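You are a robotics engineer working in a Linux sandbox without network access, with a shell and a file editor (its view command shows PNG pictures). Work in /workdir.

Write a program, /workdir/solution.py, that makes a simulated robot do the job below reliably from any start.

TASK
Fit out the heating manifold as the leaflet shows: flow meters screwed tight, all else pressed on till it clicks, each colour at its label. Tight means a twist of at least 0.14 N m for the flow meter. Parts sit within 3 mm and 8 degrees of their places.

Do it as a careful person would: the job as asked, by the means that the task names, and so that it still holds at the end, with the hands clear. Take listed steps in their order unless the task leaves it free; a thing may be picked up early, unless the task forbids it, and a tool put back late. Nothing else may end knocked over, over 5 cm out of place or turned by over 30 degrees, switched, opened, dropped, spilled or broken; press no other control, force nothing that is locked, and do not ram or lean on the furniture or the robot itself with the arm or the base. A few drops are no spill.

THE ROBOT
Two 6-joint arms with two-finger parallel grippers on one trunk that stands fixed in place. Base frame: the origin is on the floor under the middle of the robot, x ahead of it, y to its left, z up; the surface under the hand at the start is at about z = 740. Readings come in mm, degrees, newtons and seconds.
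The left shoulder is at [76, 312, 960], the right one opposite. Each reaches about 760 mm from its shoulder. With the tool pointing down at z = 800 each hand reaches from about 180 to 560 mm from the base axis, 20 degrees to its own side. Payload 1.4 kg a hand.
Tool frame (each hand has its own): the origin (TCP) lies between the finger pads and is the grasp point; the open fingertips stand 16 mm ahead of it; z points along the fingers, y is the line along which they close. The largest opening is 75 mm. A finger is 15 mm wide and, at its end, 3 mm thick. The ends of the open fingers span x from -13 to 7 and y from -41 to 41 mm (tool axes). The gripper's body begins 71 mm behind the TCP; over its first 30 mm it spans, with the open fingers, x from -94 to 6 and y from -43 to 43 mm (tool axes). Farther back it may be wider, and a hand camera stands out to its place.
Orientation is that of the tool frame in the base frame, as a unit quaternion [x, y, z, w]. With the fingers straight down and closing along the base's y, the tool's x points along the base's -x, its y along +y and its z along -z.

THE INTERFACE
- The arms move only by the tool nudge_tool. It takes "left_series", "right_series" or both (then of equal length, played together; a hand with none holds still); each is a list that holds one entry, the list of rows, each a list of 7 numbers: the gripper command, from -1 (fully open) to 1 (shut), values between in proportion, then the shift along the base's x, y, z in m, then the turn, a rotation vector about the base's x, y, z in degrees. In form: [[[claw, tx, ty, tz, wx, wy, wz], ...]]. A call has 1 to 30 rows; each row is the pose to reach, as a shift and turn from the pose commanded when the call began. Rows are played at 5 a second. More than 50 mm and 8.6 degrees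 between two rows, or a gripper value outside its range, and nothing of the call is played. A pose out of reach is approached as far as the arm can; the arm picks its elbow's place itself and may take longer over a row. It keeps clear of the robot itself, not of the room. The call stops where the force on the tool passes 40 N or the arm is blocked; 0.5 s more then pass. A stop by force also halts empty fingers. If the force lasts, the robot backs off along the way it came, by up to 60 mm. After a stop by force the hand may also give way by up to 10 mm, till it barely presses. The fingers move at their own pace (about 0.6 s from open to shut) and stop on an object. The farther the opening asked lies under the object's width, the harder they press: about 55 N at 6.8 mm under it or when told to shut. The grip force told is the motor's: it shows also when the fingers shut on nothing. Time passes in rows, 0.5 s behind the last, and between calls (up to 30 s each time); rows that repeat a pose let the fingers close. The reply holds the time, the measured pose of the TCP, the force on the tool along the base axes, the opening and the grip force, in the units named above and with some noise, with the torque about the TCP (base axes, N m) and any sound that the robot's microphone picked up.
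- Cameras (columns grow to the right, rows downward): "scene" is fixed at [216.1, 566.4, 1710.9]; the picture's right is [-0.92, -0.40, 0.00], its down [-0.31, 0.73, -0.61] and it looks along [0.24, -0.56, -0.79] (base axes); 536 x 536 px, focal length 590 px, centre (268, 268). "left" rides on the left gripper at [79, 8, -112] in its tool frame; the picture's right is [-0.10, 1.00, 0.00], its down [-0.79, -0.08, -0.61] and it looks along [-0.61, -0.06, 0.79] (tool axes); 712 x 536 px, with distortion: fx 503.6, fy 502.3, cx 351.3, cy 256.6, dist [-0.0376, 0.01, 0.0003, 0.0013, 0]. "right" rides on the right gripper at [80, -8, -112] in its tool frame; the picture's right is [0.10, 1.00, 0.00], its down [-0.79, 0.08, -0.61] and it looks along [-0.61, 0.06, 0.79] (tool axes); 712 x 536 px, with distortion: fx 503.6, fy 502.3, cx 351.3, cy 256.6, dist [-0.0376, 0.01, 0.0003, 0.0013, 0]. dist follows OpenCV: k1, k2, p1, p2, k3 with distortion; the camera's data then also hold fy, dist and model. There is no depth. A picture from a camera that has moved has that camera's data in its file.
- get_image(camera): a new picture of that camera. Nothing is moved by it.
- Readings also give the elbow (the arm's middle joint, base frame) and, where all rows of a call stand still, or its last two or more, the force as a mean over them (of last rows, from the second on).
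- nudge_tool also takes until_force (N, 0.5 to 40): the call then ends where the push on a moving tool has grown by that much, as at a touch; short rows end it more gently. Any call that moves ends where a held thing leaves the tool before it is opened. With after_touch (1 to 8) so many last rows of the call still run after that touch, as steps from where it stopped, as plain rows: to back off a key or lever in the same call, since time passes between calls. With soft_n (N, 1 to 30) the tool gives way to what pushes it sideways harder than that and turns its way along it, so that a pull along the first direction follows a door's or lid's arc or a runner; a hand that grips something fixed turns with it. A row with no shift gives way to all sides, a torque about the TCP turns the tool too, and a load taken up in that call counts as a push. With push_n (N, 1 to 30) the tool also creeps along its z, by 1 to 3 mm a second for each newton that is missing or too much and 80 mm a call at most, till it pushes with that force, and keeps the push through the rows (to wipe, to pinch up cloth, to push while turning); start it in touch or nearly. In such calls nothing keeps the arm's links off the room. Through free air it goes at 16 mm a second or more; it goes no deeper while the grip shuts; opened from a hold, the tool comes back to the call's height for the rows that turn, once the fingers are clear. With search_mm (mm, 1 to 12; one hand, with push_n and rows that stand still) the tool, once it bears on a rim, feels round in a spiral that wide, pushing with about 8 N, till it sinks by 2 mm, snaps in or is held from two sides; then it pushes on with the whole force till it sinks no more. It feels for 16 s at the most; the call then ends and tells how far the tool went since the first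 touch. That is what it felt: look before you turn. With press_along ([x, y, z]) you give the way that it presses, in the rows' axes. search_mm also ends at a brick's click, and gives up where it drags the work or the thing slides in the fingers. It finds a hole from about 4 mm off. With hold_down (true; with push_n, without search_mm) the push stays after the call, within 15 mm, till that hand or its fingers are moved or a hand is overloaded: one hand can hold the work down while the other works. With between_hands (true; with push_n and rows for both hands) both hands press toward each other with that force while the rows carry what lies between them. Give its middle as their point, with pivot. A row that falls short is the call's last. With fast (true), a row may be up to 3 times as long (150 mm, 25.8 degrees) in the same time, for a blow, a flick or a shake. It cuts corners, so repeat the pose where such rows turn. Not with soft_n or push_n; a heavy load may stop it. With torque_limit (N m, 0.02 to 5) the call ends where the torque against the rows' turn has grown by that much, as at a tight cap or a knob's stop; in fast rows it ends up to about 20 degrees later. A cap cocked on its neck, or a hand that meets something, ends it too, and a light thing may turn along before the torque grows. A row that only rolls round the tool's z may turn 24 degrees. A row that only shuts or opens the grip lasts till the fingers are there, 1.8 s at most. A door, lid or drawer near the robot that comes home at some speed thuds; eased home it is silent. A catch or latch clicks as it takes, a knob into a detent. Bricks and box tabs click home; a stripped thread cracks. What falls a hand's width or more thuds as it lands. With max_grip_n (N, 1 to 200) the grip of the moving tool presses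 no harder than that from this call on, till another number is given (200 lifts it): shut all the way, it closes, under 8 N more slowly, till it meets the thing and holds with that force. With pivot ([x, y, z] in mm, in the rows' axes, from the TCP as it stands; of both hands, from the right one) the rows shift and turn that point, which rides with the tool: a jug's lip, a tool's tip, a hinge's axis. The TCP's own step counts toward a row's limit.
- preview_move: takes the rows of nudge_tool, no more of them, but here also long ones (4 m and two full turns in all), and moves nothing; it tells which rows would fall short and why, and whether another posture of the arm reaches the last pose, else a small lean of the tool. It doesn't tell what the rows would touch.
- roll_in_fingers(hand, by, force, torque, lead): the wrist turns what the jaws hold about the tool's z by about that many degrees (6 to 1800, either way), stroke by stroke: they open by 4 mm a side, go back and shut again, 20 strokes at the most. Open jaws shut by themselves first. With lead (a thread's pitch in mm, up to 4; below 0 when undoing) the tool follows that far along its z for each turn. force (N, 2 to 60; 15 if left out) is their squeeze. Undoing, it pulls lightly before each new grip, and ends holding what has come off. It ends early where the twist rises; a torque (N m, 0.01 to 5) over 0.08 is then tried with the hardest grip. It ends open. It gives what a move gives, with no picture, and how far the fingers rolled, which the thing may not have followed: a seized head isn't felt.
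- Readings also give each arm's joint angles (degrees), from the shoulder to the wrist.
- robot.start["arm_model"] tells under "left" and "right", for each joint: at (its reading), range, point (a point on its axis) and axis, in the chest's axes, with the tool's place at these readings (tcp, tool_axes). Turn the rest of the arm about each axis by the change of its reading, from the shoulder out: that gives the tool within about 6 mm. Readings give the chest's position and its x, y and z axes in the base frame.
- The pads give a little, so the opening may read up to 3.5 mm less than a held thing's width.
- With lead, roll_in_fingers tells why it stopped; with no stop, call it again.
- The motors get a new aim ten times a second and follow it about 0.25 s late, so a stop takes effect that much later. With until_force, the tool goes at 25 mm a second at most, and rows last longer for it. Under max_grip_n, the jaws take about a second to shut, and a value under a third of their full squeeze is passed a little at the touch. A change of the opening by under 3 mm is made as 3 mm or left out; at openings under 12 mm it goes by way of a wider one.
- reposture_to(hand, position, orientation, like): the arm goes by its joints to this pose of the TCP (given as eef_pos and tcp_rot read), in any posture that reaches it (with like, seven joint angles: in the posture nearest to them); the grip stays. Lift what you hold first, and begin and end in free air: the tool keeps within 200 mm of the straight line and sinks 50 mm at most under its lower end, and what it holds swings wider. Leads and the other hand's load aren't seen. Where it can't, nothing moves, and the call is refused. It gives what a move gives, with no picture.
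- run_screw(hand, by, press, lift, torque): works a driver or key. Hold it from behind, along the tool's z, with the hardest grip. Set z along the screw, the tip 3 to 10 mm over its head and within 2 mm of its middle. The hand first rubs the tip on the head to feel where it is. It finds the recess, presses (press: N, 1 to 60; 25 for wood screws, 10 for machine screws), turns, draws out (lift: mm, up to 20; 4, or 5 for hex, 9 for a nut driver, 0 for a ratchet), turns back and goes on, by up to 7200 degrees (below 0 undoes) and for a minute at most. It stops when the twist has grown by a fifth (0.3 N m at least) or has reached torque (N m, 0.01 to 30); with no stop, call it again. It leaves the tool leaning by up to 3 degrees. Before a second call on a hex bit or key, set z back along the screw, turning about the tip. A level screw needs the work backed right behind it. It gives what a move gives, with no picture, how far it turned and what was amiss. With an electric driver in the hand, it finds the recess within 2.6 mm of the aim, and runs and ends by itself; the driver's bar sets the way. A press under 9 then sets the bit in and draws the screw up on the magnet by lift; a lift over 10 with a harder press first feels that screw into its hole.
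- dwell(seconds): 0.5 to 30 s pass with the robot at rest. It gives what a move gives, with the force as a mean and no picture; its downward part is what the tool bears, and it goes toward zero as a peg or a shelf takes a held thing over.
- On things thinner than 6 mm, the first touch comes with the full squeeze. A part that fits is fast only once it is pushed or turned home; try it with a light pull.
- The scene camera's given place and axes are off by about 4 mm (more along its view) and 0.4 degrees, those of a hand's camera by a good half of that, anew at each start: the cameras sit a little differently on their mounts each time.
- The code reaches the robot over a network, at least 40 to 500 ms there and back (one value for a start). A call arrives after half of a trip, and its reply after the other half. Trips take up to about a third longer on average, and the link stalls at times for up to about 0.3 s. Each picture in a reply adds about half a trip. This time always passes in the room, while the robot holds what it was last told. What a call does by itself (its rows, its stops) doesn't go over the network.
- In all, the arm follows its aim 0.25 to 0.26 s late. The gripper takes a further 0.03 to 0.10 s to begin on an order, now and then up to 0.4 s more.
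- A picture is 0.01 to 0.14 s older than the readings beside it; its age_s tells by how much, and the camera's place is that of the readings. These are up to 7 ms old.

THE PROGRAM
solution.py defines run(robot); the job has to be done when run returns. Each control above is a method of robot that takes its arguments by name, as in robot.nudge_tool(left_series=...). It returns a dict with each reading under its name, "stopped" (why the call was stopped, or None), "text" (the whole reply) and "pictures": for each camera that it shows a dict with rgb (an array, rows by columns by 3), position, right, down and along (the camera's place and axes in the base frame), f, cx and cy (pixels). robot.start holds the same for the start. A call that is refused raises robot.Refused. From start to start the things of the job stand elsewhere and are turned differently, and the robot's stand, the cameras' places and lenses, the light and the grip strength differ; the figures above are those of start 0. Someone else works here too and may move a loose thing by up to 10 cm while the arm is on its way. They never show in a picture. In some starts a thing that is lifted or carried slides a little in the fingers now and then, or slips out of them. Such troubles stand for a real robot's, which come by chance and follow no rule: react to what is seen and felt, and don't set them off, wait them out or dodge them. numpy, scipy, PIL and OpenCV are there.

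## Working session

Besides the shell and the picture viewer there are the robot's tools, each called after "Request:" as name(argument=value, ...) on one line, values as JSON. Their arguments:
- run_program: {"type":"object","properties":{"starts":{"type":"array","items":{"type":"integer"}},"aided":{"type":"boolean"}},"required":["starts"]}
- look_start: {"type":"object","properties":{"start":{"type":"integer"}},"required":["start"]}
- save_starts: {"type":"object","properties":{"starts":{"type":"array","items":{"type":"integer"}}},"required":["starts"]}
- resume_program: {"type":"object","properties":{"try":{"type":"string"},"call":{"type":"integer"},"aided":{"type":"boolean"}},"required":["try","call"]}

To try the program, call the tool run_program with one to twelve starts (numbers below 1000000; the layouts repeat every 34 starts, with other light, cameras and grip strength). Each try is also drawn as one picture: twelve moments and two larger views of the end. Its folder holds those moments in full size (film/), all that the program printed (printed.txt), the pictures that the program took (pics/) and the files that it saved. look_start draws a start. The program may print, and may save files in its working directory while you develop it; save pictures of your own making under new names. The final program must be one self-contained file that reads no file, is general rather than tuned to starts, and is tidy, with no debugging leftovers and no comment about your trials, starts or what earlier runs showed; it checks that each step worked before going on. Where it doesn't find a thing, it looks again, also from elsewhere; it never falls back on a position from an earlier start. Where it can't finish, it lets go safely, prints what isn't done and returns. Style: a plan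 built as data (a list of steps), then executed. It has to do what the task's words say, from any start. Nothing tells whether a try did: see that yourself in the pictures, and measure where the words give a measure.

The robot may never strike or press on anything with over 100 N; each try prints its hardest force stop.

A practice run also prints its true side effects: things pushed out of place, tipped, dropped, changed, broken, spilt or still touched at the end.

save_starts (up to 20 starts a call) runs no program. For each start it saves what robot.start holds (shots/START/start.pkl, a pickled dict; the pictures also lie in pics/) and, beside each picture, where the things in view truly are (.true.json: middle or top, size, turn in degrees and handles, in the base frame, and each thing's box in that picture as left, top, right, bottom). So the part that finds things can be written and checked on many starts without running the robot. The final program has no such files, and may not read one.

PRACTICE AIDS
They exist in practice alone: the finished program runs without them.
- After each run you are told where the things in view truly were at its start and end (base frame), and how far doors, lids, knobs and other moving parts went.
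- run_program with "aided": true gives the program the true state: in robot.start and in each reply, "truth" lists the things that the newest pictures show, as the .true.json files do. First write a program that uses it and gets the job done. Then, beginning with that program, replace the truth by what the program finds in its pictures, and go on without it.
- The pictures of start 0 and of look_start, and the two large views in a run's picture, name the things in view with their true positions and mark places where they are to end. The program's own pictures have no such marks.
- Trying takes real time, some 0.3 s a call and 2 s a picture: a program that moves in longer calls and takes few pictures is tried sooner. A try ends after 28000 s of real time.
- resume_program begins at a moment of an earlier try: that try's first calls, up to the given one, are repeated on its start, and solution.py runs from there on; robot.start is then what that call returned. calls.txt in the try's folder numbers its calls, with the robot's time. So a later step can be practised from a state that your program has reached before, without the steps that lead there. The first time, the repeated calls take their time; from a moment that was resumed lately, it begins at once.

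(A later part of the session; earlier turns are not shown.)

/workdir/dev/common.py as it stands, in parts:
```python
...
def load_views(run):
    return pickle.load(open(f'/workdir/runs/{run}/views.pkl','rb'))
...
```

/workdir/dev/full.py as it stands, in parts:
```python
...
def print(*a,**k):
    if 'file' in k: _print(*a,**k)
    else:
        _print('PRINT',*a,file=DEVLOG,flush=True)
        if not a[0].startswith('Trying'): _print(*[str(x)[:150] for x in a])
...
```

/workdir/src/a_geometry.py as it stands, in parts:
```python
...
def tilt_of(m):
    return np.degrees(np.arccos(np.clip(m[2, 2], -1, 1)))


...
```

```bash
cd /workdir && cat src/g_arm.py dev/hooks.py dev/exp14.py dev/full.py
```

```text
# ------------------------------------------------------------------ an arm

class Arm:
    """Drives one soft arm by its true joint angles, the "links"."""

    # The aim has to lead each joint by this many degrees to make it move,
    # and by more for each N m of weight that the joint bears.
    FRICTION = np.array([0.27, 0.35, 0.4, 0.65, 0.58, 0.52])
    LOAD_FRICTION = np.array([0, 0.1, 0.1, 0.3, 0.1, 0])
    SAG = np.array([0, 0, -0.25, 0, 0, 0])     # what is left to make up for at rest
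    TRIMMERS = [1, 3, 4]    # the shoulder and two of the wrist do the fine work
    PARKED = np.array([-36.0, 5, 94, 78, 90, -20])

    def __init__(self, robot, side):
        self.robot, self.side = robot, side
        self.chain = Chain(side)
        self.calibration = Calibration(self.chain)
        self.friction, self.sag = np.ones(6), self.SAG
        self.opening = WIDEST
        self.held = self.in_hand = None     # a part, and its pose in the tool
        self.grip = None
        self.sounds = ""
        self.read(robot.start)
        self.aim = self.q

    def read(self, reply):
        """Takes over a reply's readings; the TCP's sharpens the joints'."""
        q = np.delete(np.array(reply[f"{self.side}_joint angles"], float), 2)
        slopes = self.chain.jacobian(q)[:3]
        miss = reply[f"{self.side}_eef_pos"] - self.chain.tool(q)[:3, 3]
        self.q = q + slopes.T @ np.linalg.solve(slopes @ slopes.T + 8 * np.eye(3), miss)
        self.gap = float(reply[f"{self.side}_finger_gap"])
        self.reply = reply

    @property
    def links(self):
        return self.q + self.calibration.errors(self.q, self.q - self.aim)

    @property
    def tool(self):
        return self.tool_at(self.links)

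    def tool_at(self, links):
        return self.calibration.base @ self.chain.tool(links)

    def links_for(self, tool):
        return self.chain.joints(inverse(self.calibration.base) @ tool)

    def swung(self, tool, by):
        """The pose that the shoulder alone lifts the tool to, that much higher."""
        links = self.links_for(tool)
        links[1] += by / self.slopes(links)[2, 1]
        return self.tool_at(links)

    def bearing(self, point):
        """The yaw of the line from the shoulder to a point."""
        x, y, _ = point - apply(self.calibration.base, self.chain.root)
        return np.degrees(np.arctan2(y, x))

    def slopes(self, links, point=(0, 0, 0)):
        turn = np.kron(np.eye(2), self.calibration.base[:3, :3])
        return turn @ self.chain.jacobian(links, point)

    def lag_under(self, links, load, point):
        """How far the joints yield to a force and a torque on the tool."""
        load = np.r_[load, np.zeros(6 - len(load))]
        torques = self.slopes(links, point).T @ (load * np.repeat([0.18 / np.pi, 1], 3))
        return torques / Chain.STIFFNESS

    def aim_for(self, links, way=0, load=(), point=(0, 0, 0)):
        """The aim that brings the joints there, as they move that way and
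        the point of the tool bears that load."""
        lag = self.lag_under(links, load, point) if len(load) else np.zeros(6)
        q = links - self.calibration.values[:6]
        q = links - self.calibration.errors(q, lag)
        return q - lag + self.sag + self.drag(q) * way

    def drag(self, q):
        bearing = self.LOAD_FRICTION * abs(self.chain.weight_torques(q))
        return self.friction * (self.FRICTION + bearing)

    def learn_sag(self, more):
        self.sag = np.clip(self.sag + more, self.SAG - 0.7, self.SAG + 0.7)

    def play(self, aims, **options):
        """Plays joint aims as rows; tells why the robot stopped, if it did."""
        rows, last = [], self.aim
        for aim in np.clip(aims, Chain.LOW + 1, Chain.HIGH - 1):
            step = step_between(self.chain.tool(last), self.chain.tool(aim))
            count = int(max(np.linalg.norm(step[:3]) / 36, np.linalg.norm(step[3:]) / 7,
                            abs(aim - last).max() / 7)) + 1
            rows += list(np.linspace(last, aim, count + 1)[1:])
            last = aim
        self.sounds = ""
        claw = 1 - 2 * self.opening / WIDEST
        for first in range(0, len(rows), 30):
            start, batch = self.chain.tool(self.aim), rows[first:first + 30]
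            steps = [step_between(start, self.chain.tool(aim)) for aim in batch]
            series = [[[claw, *(s[:3] / 1000), *s[3:]] for s in steps]]
            self.read(self.robot.nudge_tool(**{f"{self.side}_series": series}, **options))
            self.sounds += self.reply["text"].lower()
            self.aim, stopped = batch[-1], self.reply["stopped"]
            if stopped or "out of reach" in self.sounds:
                self.anchor()
                return stopped or "out of reach"
        return None

    def anchor(self):
        """Makes the pose that the arm has the commanded one, which the rows count
        from.  A stop or the edge of the arm's reach shifts that pose unseen."""
        self.aim, tool = self.q, self.chain.tool(self.q)
        with suppress(self.robot.Refused):
            self.read(self.robot.reposture_to(
                hand=self.side, position=tool[:3, 3].tolist(),
                orientation=Rotation.from_matrix(tool[:3, :3]).as_quat().tolist(),
                like=list(self.reply[f"{self.side}_joint angles"])))

    def aims_along(self, path, loads=None, point=(0, 0, 0)):
        ways = np.clip(np.diff([self.links, *path], axis=0) / 0.08, -1, 1)
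        loads = [()] * len(path) if loads is None else loads
        return [self.aim_for(*row, point) for row in zip(path, ways, loads)]

    def follow(self, path, rest=2):
        """Moves through free air, and learns the joints' friction from it."""
        trail = np.array([self.links, *path])
        aims = self.aims_along(path)
        stopped = self.play(aims + aims[-1:] * rest)
        if stopped:
            raise Trouble(f"the {self.side} arm was stopped: {stopped}")
        way = np.sign(trail[-1] - trail[-2])
        sliding = (abs(trail[-1] - trail[-2]) > 0.1) & (way * (trail[-1] - trail[-4:][0]) > 0.8)
        miss = np.clip(trail[-1] - self.links, -1, 1) * sliding
        self.learn_sag(0.2 * miss)
        self.friction = np.clip(self.friction + 0.15 * miss * way, 0.7, 1.3)

    def slide(self, tool, pitch=12.0):
        """Moves along a straight line, as far as the arm reaches."""
        start = self.tool
        step = step_between(start, tool)
        count = int(max(np.linalg.norm(step[:3]), 3 * np.linalg.norm(step[3:])) / pitch) + 1
        path = (self.links_for(moved(start, step * (n + 1) / count)) for n in range(count))
        path = list(itertools.takewhile(lambda links: links is not None, path))
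        if path:
            self.follow(path)

    def trim(self, point, target):
        """The move of the trimming joints that brings the tool's point to the
        target, and how far each of them carries it."""
        slopes = self.slopes(self.links, point)[:3]
        move = np.zeros(6)
        move[self.TRIMMERS] = np.linalg.solve(slopes[:, self.TRIMMERS],
                                              target - apply(self.tool, point))
        return move, abs(move) * np.linalg.norm(slopes, axis=0)

    def settle(self, point, target, within):
        """Trims the wrist till the shoulder alone would bring the point to the
        target.  A wobble that dies away frees the joints of their friction."""
        for _ in range(5):
            move, far = self.trim(point, target)
            off = far > (0, np.inf, 0, within, within, 0)
            if not off.any():
                return
            goal, drag = self.links + move * off, self.drag(self.q)
            aim = np.where(off, self.aim_for(goal), self.aim)
            swings = np.linspace(drag + 1.2, 0.4 * drag, 16) * off
            if self.play([aim + (-1)**n * swing for n, swing in enumerate(swings)] + [aim]):
                raise Trouble(f"the {self.side} arm was stopped")
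            self.learn_sag(0.5 * (goal - self.links) * off)

    def lower(self, point, target):
        """Lowers the point towards the target by the shoulder alone."""
        shoulder = np.arange(6) == 1
        move = self.trim(point, target)[0] * shoulder
        path = self.links + move * np.array([0, 0.2, 0.4, 0.6, 0.8, 1, 1])[:, None]
        self.play([np.where(shoulder, self.aim_for(links, np.sign(move)), self.aim)
                   for links in path])

    def close_in(self, point, target, within):
        """Brings the point to a target that lies just under it."""
        self.settle(point, target, within)
        for _ in range(2):
            if abs(apply(self.tool, point)[2] - target[2]) > within:
                self.lower(point, target)

    def push(self, tool, point, force):
        """Presses the point down with that force, and eases off again."""
        links = self.links_for(tool)
        shares = (0.25, 0.4, 0.55, 0.7, 0.85, 1, 1, 1, 0.7, 0.4, 0.1, 0)
        return self.play([self.aim_for(links, 0, share * force * UP, point)
                          for share in shares])

    def twist(self, path, point):
        """Turns along the path, bearing down a little; tells the twist felt."""
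        aims = self.aims_along(path, [2 * UP] * len(path), point)
        if self.play(aims + aims[-1:]):
            raise Trouble(f"the {self.side} arm was stopped")
        return self.reply[f"{self.side}_ft_torque"][2]

    def relax(self):
        self.play([self.aim_for(self.links)] * 2)

    def set_fingers(self, opening, **options):
        self.opening = min(opening, WIDEST)
        self.play([self.aim] * 2, **options)

    def grips(self, width):
        return -4.5 < self.gap - width < 2.5

    @property
    def part_pose(self):
        return self.tool @ self.in_hand

    def tool_for(self, where):
        """The tool's pose that has the held part there."""
        return where @ inverse(self.in_hand)

    def cloud(self):
        points = hand_cloud(self.side, round(max(self.opening, self.gap)))
        if self.held:
            points = np.vstack([points, apply(self.in_hand, self.held.kind.cloud)])
        return points

    def look(self):
        picture = self.robot.get_image(camera=self.side)["pictures"][self.side]
        told = pose(picture["position"],
                    np.c_[picture["right"], picture["down"], picture["along"]])
        self.sight = (self.q, self.calibration.terms(self.q, self.q - self.aim),
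                      inverse(self.chain.tool(self.q)) @ told)
        return View(picture, self.calibration.camera(*self.sight)[0],
                    placed(finger_solids(self.gap), self.tool))

# ======================= DEV =======================
import pickle,time,traceback,sys
np.set_printoptions(precision=1,suppress=True,linewidth=200,floatmode='fixed')
DEVLOG=open('dev.txt','w');VIEWS=[];NCALL=[0]
def say(*a):
    print(f'[{NCALL[0]}]',*[round(float(x),2) if isinstance(x,(float,np.floating)) else x for x in a],file=DEVLOG,flush=True)
class Spy:
    def __init__(s,r): s.r=r;s.start=r.start;s.Refused=r.Refused;s.truth=None
    def __getattr__(s,n):
        def f(**k):
            r=getattr(s.r,n)(**k);NCALL[0]+=1
            odd=[l for l in r.get('text','').split('\n') if l and not l.startswith(('stops so','time','left_','right_','chest','left joints','right joints'))]
            if odd and n!='get_image': say('   >>',' / '.join(odd)[:400])
            if 'pictures' in r and n=='get_image': s.pic=r['pictures'][k['camera']];s.truth=r.get('truth')
            return r
        return f
_look=Arm.look
def look(s):
    v=_look(s);p=dict(s.robot.pic);p['rgb']=cv2.imencode('.jpg',p['rgb'],[1,96,cv2.IMWRITE_JPEG_SAMPLING_FACTOR,cv2.IMWRITE_JPEG_SAMPLING_FACTOR_444])[1]
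    v.rec=dict(call=NCALL[0],pic=p,side=s.side,pose=v.pose,gap=s.gap,tool=s.tool,truth=s.robot.truth,fits=[],parts=[(q.kind.name,q.colour,q.pose.copy(),q.state) for q in WORKER[0].scene.parts],held=s.held and (s.held.kind.name,s.in_hand.copy()));VIEWS.append(v.rec);return v
Arm.look=look
_mv=View.move_to
def mv(s,c):
    s.rec['tool']=c@inverse(s.pose)@s.rec['tool'];_mv(s,c);s.rec['pose']=c
View.move_to=mv
_reg=Lookout.register
def reg(s,arm,view):
    c=view.pose;m=_reg(s,arm,view);view.rec['manifold']=m
    if m is None or np.linalg.norm(step_between(c,inverse(m)@view.pose)[:3])>1.5: say('view',len(VIEWS)-1,arm.side,'manifold',None if m is None else step_between(c,inverse(m)@view.pose))
    return m
Lookout.register=reg
WORKER=[None];_init=Lookout.__init__
def init(s,r): WORKER[0]=s;_init(s,r)
Lookout.__init__=init
def guarded(f):
    def run(robot):
        t=time.time()
        try: f(Spy(robot))
        except BaseException: say(traceback.format_exc());_print(traceback.format_exc()[-900:])
        finally: say('real time',time.time()-t,'cpu',time.process_time());pickle.dump(VIEWS,open('views.pkl','wb'));pickle.dump(PLAYS,open('plays.pkl','wb'))
    return run
PLAYS=[];_play=Arm.play
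def play(s,aims,**k):
    rec=dict(call=NCALL[0],side=s.side,q0=s.q.copy(),aim0=s.aim.copy(),aims=np.array(aims),links0=s.links,who=sys._getframe(1).f_code.co_name,held=bool(s.held),opts=k,path=np.array(sys._getframe(1).f_locals.get('path',[])),fr=s.friction.copy(),sag=s.sag.copy())
    r=_play(s,aims,**k);rec.update(q=s.q.copy(),links=s.links,stop=r,F=s.reply[s.side+'_ft_force'],T=s.reply[s.side+'_ft_torque'],time=s.reply['time']);PLAYS.append(rec);return r
Arm.play=play
STARTS={0: [247, 484, 280, -443], 1: [252, 479, 275, -450], 2: [302, 141, 278, -441], 3: [247, 468, 274, -452], 4: [243, 487, 280, -436], 5: [250, 472, 273, -450], 6: [252, 478, 275, -447], 7: [239, 489, 281, -432], 8: [258, 472, 304, -148], 9: [246, 485, 279, -440], 10: [245, 485, 276, -437], 11: [257, 464, 266, -457], 12: [253, 474, 270, -449], 13: [243, 476, 275, -443], 14: [308, 132, 274, -450], 15: [262, 465, 266, -461], 16: [246, 480, 276, -442], 17: [248, 483, 275, -442], 18: [244, 486, 280, -438], 19: [308, 126, 266, -457], 20: [244, 486, 279, -435], 21: [232, 482, 285, -432], 22: [249, 479, 274, -444], 23: [327, 222, 278, -435], 24: [240, 489, 285, -434], 25: [249, 478, 275, -444], 26: [252, 478, 271, -445], 27: [251, 477, 276, -448], 28: [254, 474, 270, -447], 29: [258, 470, 269, -454], 30: [250, 473, 270, -448], 31: [278, 436, 242, -483], 32: [252, 474, 271, -448], 33: [304, 132, 279, -443]}
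def which(robot): return min(STARTS,key=lambda s:np.linalg.norm(np.r_[robot.start['left_eef_pos'][:2],robot.start['right_eef_pos'][:2]]-STARTS[s]))

def ft(arm):
    r=arm.reply;s=arm.side
    return f"F {np.array(r.get(s+'_mean force',r[s+'_ft_force']))} T {(np.array(r[s+'_ft_torque'])*100).round().astype(int)} gap {arm.gap} grip {r[s+'_grip_force']} t {r['time']}"
TN={METER:'flow meter',COLLAR:'lock collar',HEAD:'valve head',GAUGE:'pipe thermometer',HANDLE:'wing handle',VENT:'air vent'}
def tru(arm,kind,near):
    T=[t for t in (getattr(arm.robot,'truth',None) or []) if t['name']==TN[kind]]
    if not T: return None
    t=min(T,key=lambda t:np.linalg.norm(np.array(t['centre'][:2])-apply(inverse(arm.calibration.base),near)[:2]));return [t['centre'],t['yaw'],t['tilt'],t['foot_top_z']]
def note(view,kind,fit):
    if fit: view.rec['fits'].append((kind.name,fit.pose))
    return ''
def show(c): return c and f'{c.part} {c.part.pose[:3,3].round()} t{c.part.tilt} {c.pick.hold.arm.side[0]} g{c.pick.hold.grip.width:.0f}/{c.pick.hold.grip.height} lean {c.pick.hold.lean} {heading(c.pick.tool):.0f}>{heading(c.place.tool):.0f}{" steep"*int(c.pick.steep)} w {c.worth:.1f} to {c.place.where[:2,3]} t{tilt_of(c.place.where):.0f}'
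def rel(arm,seat):
    p=arm.part_pose;return np.r_[p[:3,3]-seat[:3,3],step_between(seat,p)[3:]]
LOOKS=[True]
def devlook(w,arm,step,part=None):
    if not LOOKS[0]: return ''
    v=arm.look();f=w.scene.find_manifold(v,arm.calibration.doubt(*arm.sight));m=f.pose if f else np.eye(4);v.rec['manifold']=m
    kind=(part or arm.held).kind;g=part.pose if part else arm.part_pose;ax=spin(2,heading(arm.tool))
    fit=v.fit(kind.shape,g,freedom((2.5,2,2.5),(2.5,2.5,5*(kind is HANDLE)),ax),w.scene.solids(part),10,apply(g,(0,0,kind.height/2)));note(v,kind,fit)
    ref=step.seat if step else part.pose;p=inverse(m)@fit.pose;v.rec['ref']=ref
    return f"view {len(VIEWS)-1} seen(ahead,left,up) {ax.T@(p[:3,3]-ref[:3,3])} believed {ax.T@((inverse(m)@g)[:3,3]-ref[:3,3])} tilt {tilt_of(p):.1f} yaw {yaw_of(p):.0f} sup {fit.support:.2f} {f is not None} {tru(arm,kind,g[:3,3])}"
_print=print
def print(*a,**k):
    if 'file' in k: _print(*a,**k)
    else: _print('PRINT',*a,file=DEVLOG,flush=True)

LOOKS[0]=False
DROP=[None];_follow=Arm.follow
def follow(s,path,rest=2):
    if DROP[0] is not None and s.held and sys._getframe(1).f_code.co_name=='travel':
        n,DROP[0]=DROP[0],None
        if n: _follow(s,path[:n])
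        s.set_fingers(s.grip.width+12);s.set_fingers(0);say('TROUBLE DROPPED',s.held,s.tool[:3,3].round())
        raise Trouble('dropped')
    return _follow(s,path,rest)
Arm.follow=follow
def main(robot):
    k=which(robot);w=Fitter(robot);w.survey();rng=np.random.default_rng(k+SEED);plan=make_plan(w.scene.rooms)
    for sort,count in still_wanted(plan).items(): w.find(*sort,count)
    for i in STEPS:
        st=plan[i];DROP[0]=int(rng.integers(0,8))
        if st.kind is COLLAR and not plan[i-4].done: continue
        try: w.carry_out(st,still_wanted(plan)[st.kind,st.colour]);say('DONE',st)
        except Trouble as e: say('TROUBLE',e)
    w.review([s.part for s in plan if s.done and s.kind is not METER]);w.withdraw()
SEED=0;STEPS=[0,4,11,13,15,17]
run=guarded(main)

LOOKS[0]=False
_co=Fitter.carry_out
def co(s,st,wanted): _co(s,st,wanted);say('DONE',st)
Fitter.carry_out=co
_sv=Lookout.survey
def sv(s): _sv(s);say('SURVEY',len(s.scene.parts),[(str(p),round(p.clearness,2)) for p in s.scene.parts if p.clearness<.45])
Lookout.survey=sv
def print(*a,**k):
    if 'file' in k: _print(*a,**k)
    else:
        _print('PRINT',*a,file=DEVLOG,flush=True)
        if not a[0].startswith('Trying'): _print(*[str(x)[:150] for x in a])
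run=guarded(run)
```

```bash
cd /workdir && cat dev/log.sh; ls runs | tail -8; cd dev && ./log.sh 028_start3 255 335 230 | grep -v "view .* manifold"
```

```text
#!/bin/bash
# compact view of a dev log: log.sh run from to
awk -F'[][]' -v a=$2 -v b=$3 '$2>=a && $2<=b' /workdir/runs/$1/dev.txt | grep -v "\] turn \|DEV $\|\] strip" | sed 's/ F \[.*gap/ gap/; s/ t [0-9.]*//; s/  */ /g' | cut -c1-${4:-150}
027_start115
027_start116
027_start122
027_start124
028_start0
028_start1
028_start2
028_start3
[257] pick 50 orange valve head [-0.5 1.2 -0.7 0.0 0.0 0.0] 0.99 
[259] pick 51 orange valve head [-0.2 0.2 -0.5 0.0 0.0 0.0] 1.14 
[261] at [-2.5 -0.9 -0.1 0.0 -0.0 -0.1] gap 55.2 grip 0.1
[262] shut [-2.6 -0.8 -0.2 0.2 -0.0 -0.2] gap 40.8 grip 57.7
[264] held 52 [ 0.7 1.0 -0.5 -0.6 0.3 0.0] 0.77 190 tilt 0.88 
[268] TROUBLE DROPPED orange valve head [ -50.0 -289.0 834.0]
[268] TROUBLE press on the orange valve head at circuit 4 dropped
[275] CARRY press on the orange valve head at circuit 4 orange valve head [ -53.0 -290.0 762.0] t90 r g42/38 lean -40 27>-22 w -15.6 to [-225.0 70.0] t0
[278] pick 55 orange valve head None None 
[278] TROUBLE press on the orange valve head at circuit 4 the part is not where it was
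[284] CARRY press on the orange valve head at circuit 4 orange valve head [ -54.0 -290.0 763.0] t90 r g42/38 lean -42 27>128 w -16.1 to [-150.0 70.0] t0
[287] pick 58 orange valve head None None 
[287] TROUBLE press on the orange valve head at circuit 4 the part is not where it was
[293] CARRY press on the orange valve head at circuit 4 orange valve head [ -53.0 -290.0 762.0] t90 r g42/38 lean -40 27>-22 w -15.6 to [-225.0 70.0] t0
[296] pick 61 orange valve head None None 
[296] TROUBLE press on the orange valve head at circuit 4 the part is not where it was
[302] CARRY press on the orange valve head at circuit 4 orange valve head [ -54.0 -290.0 762.0] t90 r g42/38 lean -40 27>-22 w -15.9 to [-225.0 70.0] t0
[305] pick 64 orange valve head None None 
[305] TROUBLE press on the orange valve head at circuit 4 the part is not where it was
[311] CARRY press on the orange valve head at circuit 4 orange valve head [ -54.0 -290.0 762.0] t90 r g42/38 lean -40 27>-22 w -15.9 to [-225.0 70.0] t0
[314] pick 67 orange valve head None None 
[314] TROUBLE press on the orange valve head at circuit 4 the part is not where it was
[320] CARRY press on the orange valve head at circuit 4 orange valve head [ -54.0 -290.0 762.0] t90 r g42/38 lean -42 27>128 w -16.1 to [-150.0 70.0] t0
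[323] pick 70 orange valve head None None 
[323] TROUBLE press on the orange valve head at circuit 4 the part is not where it was
[329] CARRY press on the orange valve head at circuit 4 orange valve head [ -54.0 -290.0 762.0] t90 r g42/38 lean -40 27>-22 w -15.8 to [-225.0 70.0] t0
[332] pick 73 orange valve head None None 
[332] TROUBLE press on the orange valve head at circuit 4 the part is not where it was
[332] TROUBLE gave up trying to press on the orange valve head at circuit 4
[332] CARRY press on the red thermometer at the flow bar red thermometer [-209.0 358.0 747.0] t0 l g40/20 lean 14 -6>-22 w -7.4 to [-50.0 142.5] t0
```

```bash
cd /workdir/dev && ./log.sh 028_start1 620 880 200 | grep -v "view .* manifold"; cat show.py | head -40
```

```text
[621] pick 128 air vent [-2.6 1.6 0.3 0.0 0.0 0.0] 0.72 
[623] pick 129 air vent [0.4 0.1 0.1 0.0 0.0 0.0] 0.82 
[626] at [-0.8 -1.0 -0.2 0.1 -0.2 -0.0] gap 46.1 grip 0.1
[627] shut [-1.0 -1.0 -0.2 0.1 -0.2 -0.0] gap 30.7 grip 54.0
[629] held 130 [ 0.6 0.1 -0.5 0.4 -0.0 0.0] 0.61 117 tilt 0.9 
[633] TROUBLE DROPPED air vent [-35.0 386.0 840.0]
[633] TROUBLE press on the air vent at the flow bar dropped
[846] CARRY press on the air vent at the flow bar air vent [ 42.0 391.0 748.0] t0 l g32/39 lean 54 -0>-53 w -21.8 to [ -50.0 -137.5] t0
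[851] pick 201 air vent [-1.0 0.5 1.3 0.0 0.0 0.0] 0.54 
[853] pick 202 air vent [-1.3 0.1 0.3 0.0 0.0 0.0] 0.63 
[857] at [-0.4 0.1 0.5 0.3 -0.6 0.4] gap 45.4 grip 0.1
[858] shut [-0.5 0.2 0.5 0.3 -0.7 0.4] gap 30.7 grip 54.0
[860] held 203 [-1.6 0.2 0.3 0.0 -0.3 0.0] 0.49 116 tilt 0.46 
[864] held 204 [-0.8 -0.4 -0.4 0.2 2.9 0.0] 0.69 89 tilt 4.34 
[866] held 205 [-0.1 0.2 -0.1 0.3 0.6 0.0] 0.72 87 tilt 1.7 
[871] over [ 0.3 1.4 6.3 0.9 -0.5 0.3] gap 30.7 grip 53.5
[872] landed [-0.0 -0.8 -7.1 0.9 -0.3 0.0] gap 30.7 grip 53.8
[873] >> heard: snap / stopped in row 14 (left hand): the arm was blocked; the commanded pose is now the measured one
[874] pushed 25 [-0.5 -0.2 1.3 -0.4 -0.6 0.1] gap 30.7 grip 53.4 stopped in row 14 (left hand): the arm was blocked; the commanded pose is now the measured one
[877] DONE press on the air vent at the flow bar
# python dev/show.py run:idx,idx ... [-s scale] [-n]
from common import *
ims=[];scale=.6;plain='-n' in sys.argv
if '-s' in sys.argv: scale=float(sys.argv[sys.argv.index('-s')+1])
for a in sys.argv[1:]:
    if ':' not in a: continue
    run,idx=a.split(':');V=load_views(run)
    for i in map(int,idx.split(',')):
        r=V[i];v=view_of(r);items=[(KINDS[k].shape,p) for k,c,p,s in r['parts'] if s!='held']
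        if r['held']: items.append((KINDS[r['held'][0]].shape,r['tool']@r['held'][1],(255,255,0)))
        items+=[(KINDS[k].shape,p,(255,0,255)) for k,p in r['fits']]
        ims.append(label(draw(v,[] if plain else items,scale),f'{run[-7:]} {i}'))
sheet(ims,max(1,int(1500/712/scale)))
```

```bash
cd /workdir/dev && python show.py 028_start3:53,54,55,56 -s 0.9 && cat common.py
```

```text
import sys,os,json,glob,pickle
sys.path.insert(0,'/workdir')
for f in sorted(glob.glob('/workdir/src/*.py')): exec(compile(open(f).read(),f,'exec'))
np.set_printoptions(precision=2,suppress=True,linewidth=190,floatmode='fixed')
def things(s):
    T={}
    for f in glob.glob(f'/workdir/shots/{s}/pics/*.true.json'):
        for t in json.load(open(f))['things']: T[(t['name'],*t['centre'])]=t
    T=list(T.values())
    M=sorted([t for t in T if t['name']=='flow meter'],key=lambda t:t['centre'][0])
    if len(M)==4:
        T=[t for t in T if t['name']!='air vent']
        for m in M[2:]: T.append(dict(name='air vent',centre=list(np.array(m['centre'])+spin(2,m['yaw'])@[-61,0,-2]),yaw=m['yaw'],foot_top_z=[747,804]))
    return T
def draw(view,items,scale=1,others=None):
    im=np.clip(view.rgb,0,255).astype(np.uint8)[...,::-1].copy()
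    if scale!=1: im=cv2.resize(im,None,fx=scale,fy=scale,interpolation=cv2.INTER_CUBIC)
    for shape,where,*col in items:
        for u in view.trace(shape,where,np.zeros((0,FACES,4)) if others is None else others)[1]: cv2.circle(im,tuple((((u+.5)*scale-.5)*16).astype(int)),10 if scale==1 else 18,col[0] if col else (0,255,0),-1,cv2.LINE_AA,4)
    return im
def crop(view,items,centre,half=42,size=300,others=None):
    u=view.project(np.array([centre],float))[0];h=half*503/np.linalg.norm(centre-view.eye);s=size/2/h
    A=np.array([[-s,0,size/2+s*u[0]],[0,-s,size/2+s*u[1]]])
    im=cv2.warpAffine(np.clip(view.rgb,0,255).astype(np.uint8)[...,::-1].copy(),A,(size,size),flags=cv2.INTER_CUBIC)
    for shape,where,*col in items:
        for p in view.trace(shape,where,np.zeros((0,FACES,4)) if others is None else others)[1]: cv2.circle(im,tuple(((A[:,:2]@p+A[:,2])*16).astype(int)),14,col[0] if col else (0,255,0),-1,cv2.LINE_AA,4)
    return im
def sheet(ims,cols,path='/workdir/tmp/a.png'):
    ims=list(ims);ims+=[np.zeros_like(ims[0])]*(-len(ims)%cols)
    cv2.imwrite(path,np.vstack([np.hstack(ims[i:i+cols]) for i in range(0,len(ims),cols)]))
def true_views(s):
    L=pickle.load(open(f'/workdir/runs/005_start{s}/log.pkl','rb'));B=pickle.load(open(f'/workdir/tmp/true_005_start{s}.pkl','rb'))
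    for i,l in enumerate(L):
        if B['good'][i]<90: continue
        side=l['side'];p=l['pic'];C=pose(B['C'][i],B['R'][i]);mount=inverse(Chain(side).tool(np.delete(l['r'][side+'_joint angles'],2)))@pose(p['position'],np.c_[p['right'],p['down'],p['along']])
        yield i,l,C,placed(finger_solids(75),C@inverse(mount))
NOTHING=np.zeros((0,FACES,4))
KIND={'flow meter':METER,'lock collar':COLLAR,'valve head':HEAD,'pipe thermometer':GAUGE,'wing handle':HANDLE,'air vent':VENT}
M0S={0:pose((534.6,-77.3,0)),1:pose((533.8,-79,0)),3:pose((535,-77,0))}
def calibrated_views(s):
    """views of dataset s in the world of my own calibration; also the world->base transform guess"""
    f=f'/workdir/tmp/calviews{s}.pkl';D=list(true_views(s))
    if not os.path.exists(f):
        sc=Scene();out={}
        for side,order in(('left',[28,26,25,18,10,30,24,35,4,23,16]),('right',[56,57,55,64,67,80,81,53,79,58,62])):
            cal=Calibration(Chain(side));c=cal.chain;R={}
            for i,l,C,F in D:
                if l['side']!=side: continue
                p=l['pic'];q=np.delete(l['r'][side+'_joint angles'],2);R[i]=(q,cal.terms(q,q-l['cmd']),inverse(c.tool(q))@pose(p['position'],np.c_[p['right'],p['down'],p['along']])),p
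            for i in order:
                if i not in R: continue
                rd,p=R[i];cam=cal.camera(*rd)[0];v=View(p,cam,placed(finger_solids(75),cam@inverse(rd[2])));fit=sc.find_manifold(v,cal.doubt(*rd))
                if fit is None: print('lost',s,i);continue
                cal.learn(*rd,inverse(fit.pose)@cam,fit.information);sc.read_labels(v,fit.pose)
            for i,(rd,p) in R.items(): out[i]=(cal.camera(*rd)[0],rd[2])
        print(sc.rooms,[{k:round(float(x),1) for k,x in v.items()} for v in sc.votes]);pickle.dump(out,open(f,'wb'))
    out=pickle.load(open(f,'rb'))
    for i,l,C,F in D: yield i,View(l['pic'],out[i][0],placed(finger_solids(75),out[i][0]@inverse(out[i][1])))
KINDS={k.name:k for k in Scene.KINDS}
def load_views(run):
    return pickle.load(open(f'/workdir/runs/{run}/views.pkl','rb'))
def view_of(r):
    p=dict(r['pic']);p['rgb']=cv2.imdecode(p['rgb'],1)
    return View(p,r['pose'],placed(finger_solids(r['gap']),r['tool']))
def label(im,t):
    cv2.putText(im,str(t),(4,16),0,.5,(0,0,0),3);cv2.putText(im,str(t),(4,16),0,.5,(255,255,255),1);return im
```

View /workdir/tmp/a.png

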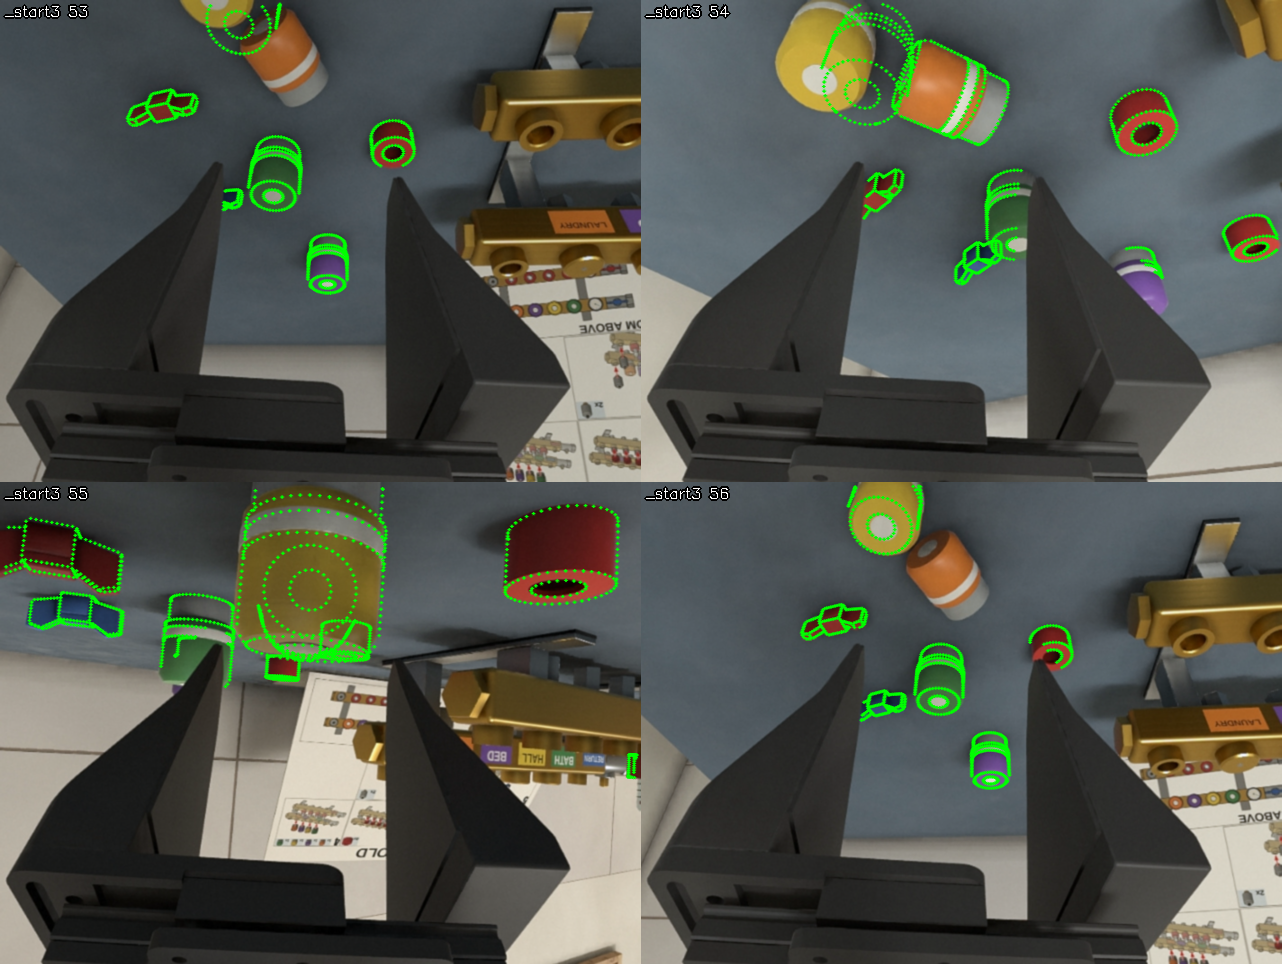

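```bash
cd /workdir/dev && python show.py 028_start1:131,132,133,134 -s 0.9; grep -i "vent" ../runs/028_start1/*.txt | grep -v dev.txt | head; ls ../runs/028_start1
```

```text
calls.txt
dev.txt
film
film.png
pics
plays.pkl
printed.txt
solution.py
views.pkl
```

View /workdir/tmp/a.png

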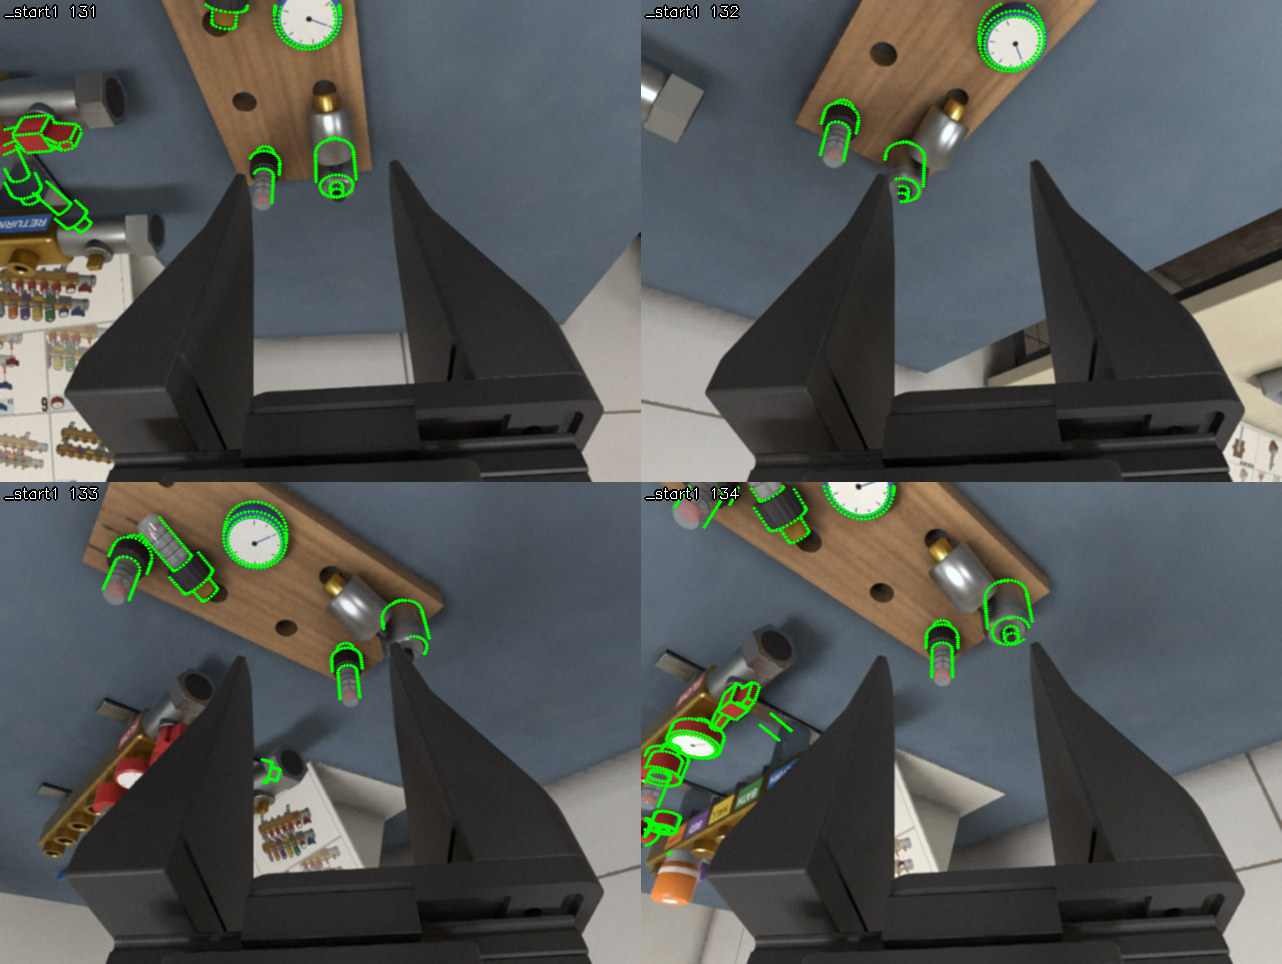

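```bash
cd /workdir/dev && cat > t29.py <<'E'
from common import *
for run in sorted(glob.glob(f'/workdir/runs/{sys.argv[1]}_*')):
    V=load_views(os.path.basename(run));seen={}
    for i,r in enumerate(V):
        for k,c,p,s in r['parts']:
            if s=='loose' and (tilt_of(p)>20):
                key=(k,c,tuple((p[:2,3]/25).round().astype(int)))
                seen.setdefault(key,[i,i,p])[1]=i
    print(os.path.basename(run),len(V))
    for (k,c,_),(a,b,p) in seen.items(): print('  ',c,k,p[:3,3].round(),'tilt',round(tilt_of(p)),a,b)
E
python t29.py 028
```

```text
028_start0 116
    flow meter [-77.00 238.00 757.00] tilt 99 28 115
    flow meter [-77.00 237.00 757.00] tilt 99 29 98
    lock collar [ -50.00 -191.00  762.00] tilt 180 39 115
   orange valve head [ -66.00 -290.00  764.00] tilt 90 50 52
   orange valve head [-188.00 -198.00  764.00] tilt 90 56 58
   orange valve head [-166.00   88.00  761.00] tilt 90 61 62
    air vent [202.00 286.00 776.00] tilt 93 101 103
    flow meter [274.00 259.00 757.00] tilt 99 103 115
    air vent [ 94.00 433.00 757.00] tilt 95 105 107
    air vent [225.00 284.00 756.00] tilt 90 107 115
    air vent [260.00 281.00 756.00] tilt 90 107 115
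028_start1 209
    flow meter [-87.00 323.00 776.00] tilt 100 28 93
    lock collar [  33.00 -253.00  758.00] tilt 90 40 208
    lock collar [  57.00 -262.00  750.00] tilt 91 48 48
    flow meter [292.00  69.00 757.00] tilt 99 64 65
    flow meter [ 71.00 102.00 757.00] tilt 99 66 208
    flow meter [116.00 133.00 757.00] tilt 99 67 208
    flow meter [-92.00 319.00 781.00] tilt 99 68 208
    lock collar [  50.00 -231.00  754.00] tilt 91 69 79
   orange valve head [ -42.00 -280.00  762.00] tilt 90 80 82
   red thermometer [-67.00 241.00 764.00] tilt 180 94 96
   red thermometer [-216.00   77.00  760.00] tilt 90 99 100
   red thermometer [-178.00   79.00  760.00] tilt 90 103 104
   red wing handle [ -50.00 -389.00  748.00] tilt 90 116 120
    air vent [-41.00 385.00 774.00] tilt 90 136 138
    air vent [-19.00 382.00 753.00] tilt 91 147 157
    air vent [ 37.00 342.00 759.00] tilt 98 155 155
    air vent [-44.00 392.00 774.00] tilt 90 155 160
   red wing handle [-276.00 -245.00  750.00] tilt 90 169 208
    flow meter [-82.00 356.00 759.00] tilt 99 171 208
    air vent [199.00 -46.00 755.00] tilt 90 174 181
    lock collar [  53.00 -268.00  761.00] tilt 98 186 192
028_start2 103
    flow meter [-128.00  264.00  766.00] tilt 98 28 28
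    flow meter [-125.00  260.00  762.00] tilt 100 29 102
    flow meter [-104.00  284.00  752.00] tilt 103 36 67
    lock collar [  95.00 -267.00  760.00] tilt 85 40 49
    flow meter [ 132.00 -114.00  759.00] tilt 100 41 102
   orange valve head [-107.00 -352.00  763.00] tilt 90 50 52
   orange valve head [-168.00   51.00  761.00] tilt 90 55 56
    flow meter [ 96.00 -94.00 757.00] tilt 99 78 102
    air vent [199.00 474.00 754.00] tilt 87 92 102
028_start3 108
    flow meter [-147.00  230.00  757.00] tilt 99 28 107
   orange valve head [ -54.00 -290.00  763.00] tilt 90 54 73
    lock collar [ 179.00 -190.00  761.00] tilt 180 56 66
    lock collar [ 201.00 -179.00  757.00] tilt 180 56 87
    lock collar [ 213.00 -174.00  756.00] tilt 180 74 107
    lock collar [ 161.00 -199.00  763.00] tilt 180 74 107
    air vent [-90.00 371.00 774.00] tilt 90 98 107
   blue thermometer [-135.00  372.00  743.00] tilt 37 101 107
```

```bash
cd /workdir && sed -n 1,278p src/c_vision.py
```

```text
# ------------------------------------------------------------------ vision

# The ranges of hue, of saturation, of brightness, and of the brightness as a
# share of that of the surroundings.
ANY = (0, 999)
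COLOURS = {
    "red": ((340, 372), (0.42, 1), (25, 999), ANY),
    "pink": ((335, 380), (0.14, 0.7), (60, 999), ANY),
    "orange": ((14, 35), (0.5, 1), (60, 999), ANY),
    "yellow": ((38, 64), (0.48, 1), (60, 999), ANY),
    "green": ((85, 160), (0.28, 1), (30, 999), ANY),
    "blue": ((198, 236), (0.42, 1), (30, 999), ANY),
    "purple": ((250, 305), (0.28, 1), (30, 999), ANY),
    "brass": ((22, 62), (0.45, 1), (20, 999), ANY),
    "white": (ANY, (0, 0.22), (80, 999), (0.95, 9)),
    "grey": (ANY, (0, 0.38), (55, 999), (0.8, 9)),
    "metal": (ANY, (0, 0.2), (40, 999), ANY),
    "tan": ((10, 70), (0, 0.38), (40, 999), ANY),
    "black": (ANY, (0, 0.55), (0, 110), (0, 0.75)),
}


@dataclass
class Shape:
    """What a thing looks like and what room it takes, in its own frame."""
    edges: np.ndarray       # rows of a point and the way the edge runs there
    cones: list             # (r0, z0, r1, z1), whose sides show as outlines
    solids: np.ndarray
    marks: list             # (colour names, points that show one of them)
    flanks: list = None     # the marks that serve when it has fallen over
    piece: tuple = None     # the size of the pieces that a large thing is sought in

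    def outline(self, eye):
        rows = [self.edges]
        bearing, far = np.arctan2(eye[1], eye[0]), np.hypot(eye[0], eye[1])
        for r0, z0, r1, z1 in self.cones:
            cosine = (r0 + (r1 - r0) * (eye[2] - z0) / (z1 - z0)) / far
            if abs(cosine) < 0.95:
                for a in bearing + np.array([1, -1]) * np.arccos(cosine):
                    way = np.array([np.cos(a), np.sin(a), 0])
                    rows.append(line(r0 * way + z0 * UP, r1 * way + z1 * UP))
        return np.vstack(rows)

    def spots(self, rotation, places, eye):
        """Each mark's names, and its points for the thing at each place.
        The marks of a round thing are turned so that their x faces the eye."""
        axes, marks = rotation.T, self.marks if stands(rotation) else self.flanks
        if self.cones:
            side = unit(np.cross(axes[2], eye - places))
            axes = np.stack(np.broadcast_arrays(np.cross(side, axes[2]), side, axes[2]), 1)
        return [(names, places[:, None] + points @ axes) for names, points in marks]


def arcs(*rings):
    """Points on the near side of rings, each given as (radius, z)."""
    return np.vstack([ring(radius, z, 12)[[-2, -1, 0, 1, 2]] for radius, z in rings])


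def line(start, end, pitch=2.0):
    start, end = np.array(start, float), np.array(end, float)
    count = max(1, int(np.linalg.norm(end - start) / pitch))
    along = (np.arange(count)[:, None] + 0.75) / (count + 0.5)
    return np.c_[start + along * (end - start),
                 np.tile(unit(end - start), (count, 1))]


def loop(corners, pitch=2.0):
    return np.vstack([line(a, b, pitch)
                      for a, b in zip(corners, np.roll(corners, -1, 0))])


def circle(radius, z, x=0.0, y=0.0, pitch=2.5):
    ways = ring(1, 0, max(8, int(2 * np.pi * radius / pitch)))
    return np.c_[ways * radius + (x, y, z), np.cross(UP, ways)]


def freedom(shifts, turns, axes=np.eye(3)):
    """How far a guessed pose may be off along and about the axes, as columns of steps."""
    return np.kron(np.eye(2), axes) * (*shifts, *turns)


@dataclass
class Fit:
    pose: np.ndarray
    support: float = 0.0            # how much of the outline was found, 0 to 1
    count: int = 0                  # how many of its points were in view
    stray: float = 0.0              # how far from the guess, in its freedoms
    information: np.ndarray = None  # what the picture tells about the step


class View:
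    """A hand camera's picture, with the camera's pose in the world."""

    GRIPPER_ROWS = 0.22     # the bottom of each picture shows the grey gripper

    def __init__(self, picture, camera, fingers):
        self.pose, self.fingers = camera, fingers
        self.focal = np.array([picture["f"], picture.get("fy", picture["f"])])
        self.centre = np.array([picture["cx"], picture["cy"]])
        self.distortion = picture.get("dist", np.zeros(5))
        rgb = picture["rgb"].astype(np.float32)
        height, width = rgb.shape[:2]
        self.size = np.array([width, height * (1 - self.GRIPPER_ROWS)])
        grey = rgb[-30:, width // 3:2 * width // 3].mean((0, 1))
        self.rgb = cv2.GaussianBlur(rgb * (grey.mean() / grey)**0.6, (0, 0), 0.7)
        soft = cv2.GaussianBlur(self.rgb, (0, 0), 0.9)
        hue, saturation, value = cv2.split(cv2.cvtColor(soft, cv2.COLOR_RGB2HSV))
        self.tones = hue, saturation, value, value / (cv2.blur(value, (91, 91)) + 1)
        du, dv = (cv2.Sobel(soft, -1, *way) / 8 for way in ((1, 0), (0, 1)))
        self.slopes = np.dstack(
            [(du * du).sum(2), (du * dv).sum(2), (dv * dv).sum(2)])
        self.masks = {}

    @property
    def eye(self):
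        return self.pose[:3, 3]

    def move_to(self, camera):
        self.fingers = placed(self.fingers, camera @ inverse(self.pose))
        self.pose = camera

    def project(self, points):
        local = (points - self.eye) @ self.pose[:3, :3]
        flat = local[..., :2] / np.maximum(local[..., 2:], 1e-3)
        x, y = np.moveaxis(np.clip(flat, -1.5, 1.5), -1, 0)
        k1, k2, p1, p2, k3 = self.distortion
        r2 = x * x + y * y
        gain = 1 + r2 * (k1 + r2 * (k2 + r2 * k3))
        return self.centre + self.focal * np.stack(
            [x * gain + 2 * p1 * x * y + p2 * (r2 + 2 * x * x),
             y * gain + p1 * (r2 + 2 * y * y) + 2 * p2 * x * y], -1)

    def frames(self, points):
        pixels = self.project(points)
        return ((pixels > 4) & (pixels < self.size - 5)).all(1)

    def sees(self, points, solids):
        """Which points are in the picture and not behind anything."""
        seen = self.frames(points)
        seen[seen] = ~hidden(self.fingers, points[seen], self.eye, 1.5)
        seen[seen] = ~hidden(solids, points[seen], self.eye)
        return seen

    @staticmethod
    def sample(image, pixels):
        flat = pixels.reshape(len(pixels), -1, 2).astype(np.float32)
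        values = np.concatenate([
            cv2.remap(image, flat[i:i + 30000], None, cv2.INTER_LINEAR)
            for i in range(0, len(flat), 30000)])
        return values.reshape(pixels.shape[:-1] + image.shape[2:])

    def mask(self, name):
        if name not in self.masks:
            (low, high), *ranges = COLOURS[name]
            found = (self.tones[0] - low) % 360 <= high - low
            for tone, (low, high) in zip(self.tones[1:], ranges):
                found &= (tone >= low) & (tone <= high)
            found[int(self.size[1]):] = False
            self.masks[name] = found.astype(np.float32)
        return self.masks[name]

    def share(self, names, points):
        """The share of the points (last but one axis) with such a colour."""
        mask = np.max([self.mask(name) for name in names], 0)
        return self.sample(mask, self.project(points)).mean(-1)

    def colour_scores(self, shape, rotation, places):
        """How well the shape's colours show, for it standing at each place."""
        return np.array([self.share(*mark)
                         for mark in shape.spots(rotation, places, self.eye)])

    def shown_colours(self, shape, where, others):
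        """For each mark in view, the colour it shows best and how well."""
        shown = {}
        marks = shape.spots(where[:3, :3], where[None, :3, 3], self.eye)
        for index, (names, (points,)) in enumerate(marks):
            seen = self.sees(points, others)
            if index > 0 and not stands(where):
                seen &= ~hidden(placed(shape.solids, where), points, self.eye, -2.5)
            if seen.mean() >= 0.5:
                shown[index] = max((self.share([name], points[seen]), name)
                                   for name in names)
        return shown

    def edge_strength(self, pixels, normals):
        """0 to 1: how clear an edge with that normal shows at each pixel."""
        uu, uv, vv = np.moveaxis(self.sample(self.slopes, pixels), -1, 0)
        u, v = np.moveaxis(normals, -1, 0)
        across = np.maximum(uu * u * u + 2 * uv * u * v + vv * v * v, 0)
        along = np.maximum(uu + vv - across, 0)
        clear = np.maximum(np.sqrt(across) - 1.5 * np.sqrt(along) - 0.7, 0)
        return clear / (clear + 2.5)

    def nearest_edges(self, pixels, normals, reach):
        """How far along its normal each pixel's edge lies, and its weight."""
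        steps = np.arange(-reach - 1, reach + 1.1, 0.5)
        spots = pixels[:, None] + steps[:, None] * normals[:, None]
        aside = normals[:, None, ::-1] * (1, -1)
        colours = sum(self.sample(self.rgb, spots + k * aside)
                      for k in (-1, 0, 1)) / 3
        rise = np.linalg.norm(colours[:, 3:] - colours[:, :-3], axis=2)
        steps = (steps[4:-1] + steps[1:-4]) / 2
        before, peak, after = rise[:, :-2], rise[:, 1:-1], rise[:, 2:]
        height = peak * (peak >= before) * (peak >= after)
        best = (np.sqrt(height) * np.exp(-0.5 * (steps / reach)**2)).argmax(1)
        at = np.arange(len(pixels)), best
        fine = (before - after)[at] / ((before + after - 2 * peak)[at] - 1e-6)
        return (steps[best] + np.clip(fine, -1, 1) / 4,
                np.clip((height[at] - 4) / 12, 0, 1))

    def trace(self, shape, where, others=None):
        """The outline's points, pixels and normals: all that face the camera,
        or, given the other things' solids, those that are in view."""
        rows = shape.outline(apply(inverse(where), self.eye))
        points = apply(where, rows[:, :3])
        seen = ~hidden(placed(shape.solids, where), points, self.eye)
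        if others is not None:
            seen[seen] = self.sees(points[seen], others)
        points, ways = points[seen], rows[seen, 3:] @ where[:3, :3].T
        pixels = self.project(points)
        ways = unit(self.project(points + 0.1 * ways) - pixels)
        return points, pixels, ways[:, ::-1] * (1, -1)

    def sweep(self, pixels, normals, reach, pieces):
        """Shifts each piece of an outline to where it lies best on the edges,
        and tells how far that takes each pixel along its normal."""
        span = np.arange(-reach, reach + 0.1, 1.0 if reach < 9 else 1.5)
        shifts = np.array(list(itertools.product(span, span)))
        strength = self.edge_strength(pixels + shifts[:, None], normals)
        strength *= 1 - 0.15 * (shifts**2).sum(1, keepdims=True) / reach**2
        offsets = np.zeros(len(pixels))
        for piece in np.unique(pieces):
            own = pieces == piece
            offsets[own] = normals[own] @ shifts[strength[:, own].sum(1).argmax()]
        return offsets

    def fit(self, shape, guess, free, others, sweep=0, pivot=None):
        """Lays the shape's outline on the picture's edges.

        free holds the guess's freedoms, as steps about the pivot, and sweep
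        tells by how many pixels it may be off."""
        pivot = pose(guess[:3, 3] if pivot is None else pivot)
        amounts, where = np.zeros(free.shape[1]), guess
        rounds = [("whole", sweep)] * (sweep > 0)
        if sweep > 12:
            rounds += [("pieces", 14), ("pieces", 7)] if shape.piece else [("whole", 6)]
        rounds += [("points", reach) for reach in (4, 3, 2, 1.5, 1.5)]
        for manner, reach in rounds:
            points, pixels, normals = self.trace(shape, where, others)
            if len(points) < 12:
                return Fit(guess)
            if manner == "points":
                offsets, weights = self.nearest_edges(pixels, normals, reach)
            else:
                pieces = np.zeros(len(points))
                if manner == "pieces":
                    pieces = apply(inverse(where), points) // shape.piece @ (50, 1, 0)
                offsets = self.sweep(pixels, normals, reach, pieces)
                weights = np.ones(len(points))
            scale = reach / 2.5
            pulls = np.stack([((self.project(points + 0.01 * way) - pixels)
                               * normals).sum(1) / 0.01 for way in np.eye(3)], 1)
            levers = points - pivot[:3, 3] - (free @ amounts)[:3]
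            slopes = np.c_[pulls, np.radians(np.cross(levers, pulls))]
            rows, change = slopes @ free, np.zeros(len(amounts))
            for loose in (3, 2, 1, 1):
                misses = (offsets - rows @ change) / (scale * loose)
                trust = weights / (1 + misses**2)**2 / max(1.0, scale)**2
                change = np.linalg.solve(
                    rows.T * trust @ rows + np.eye(len(amounts)),
                    rows.T * trust @ offsets - amounts)
            amounts = amounts + change
            where = moved(pivot, free @ amounts) @ inverse(pivot) @ guess
        spots = pixels + normals * (rows @ change)[:, None]
        return Fit(where, self.edge_strength(spots, normals).mean(), len(points),
                   np.linalg.norm(amounts), slopes.T * trust @ slopes)
```

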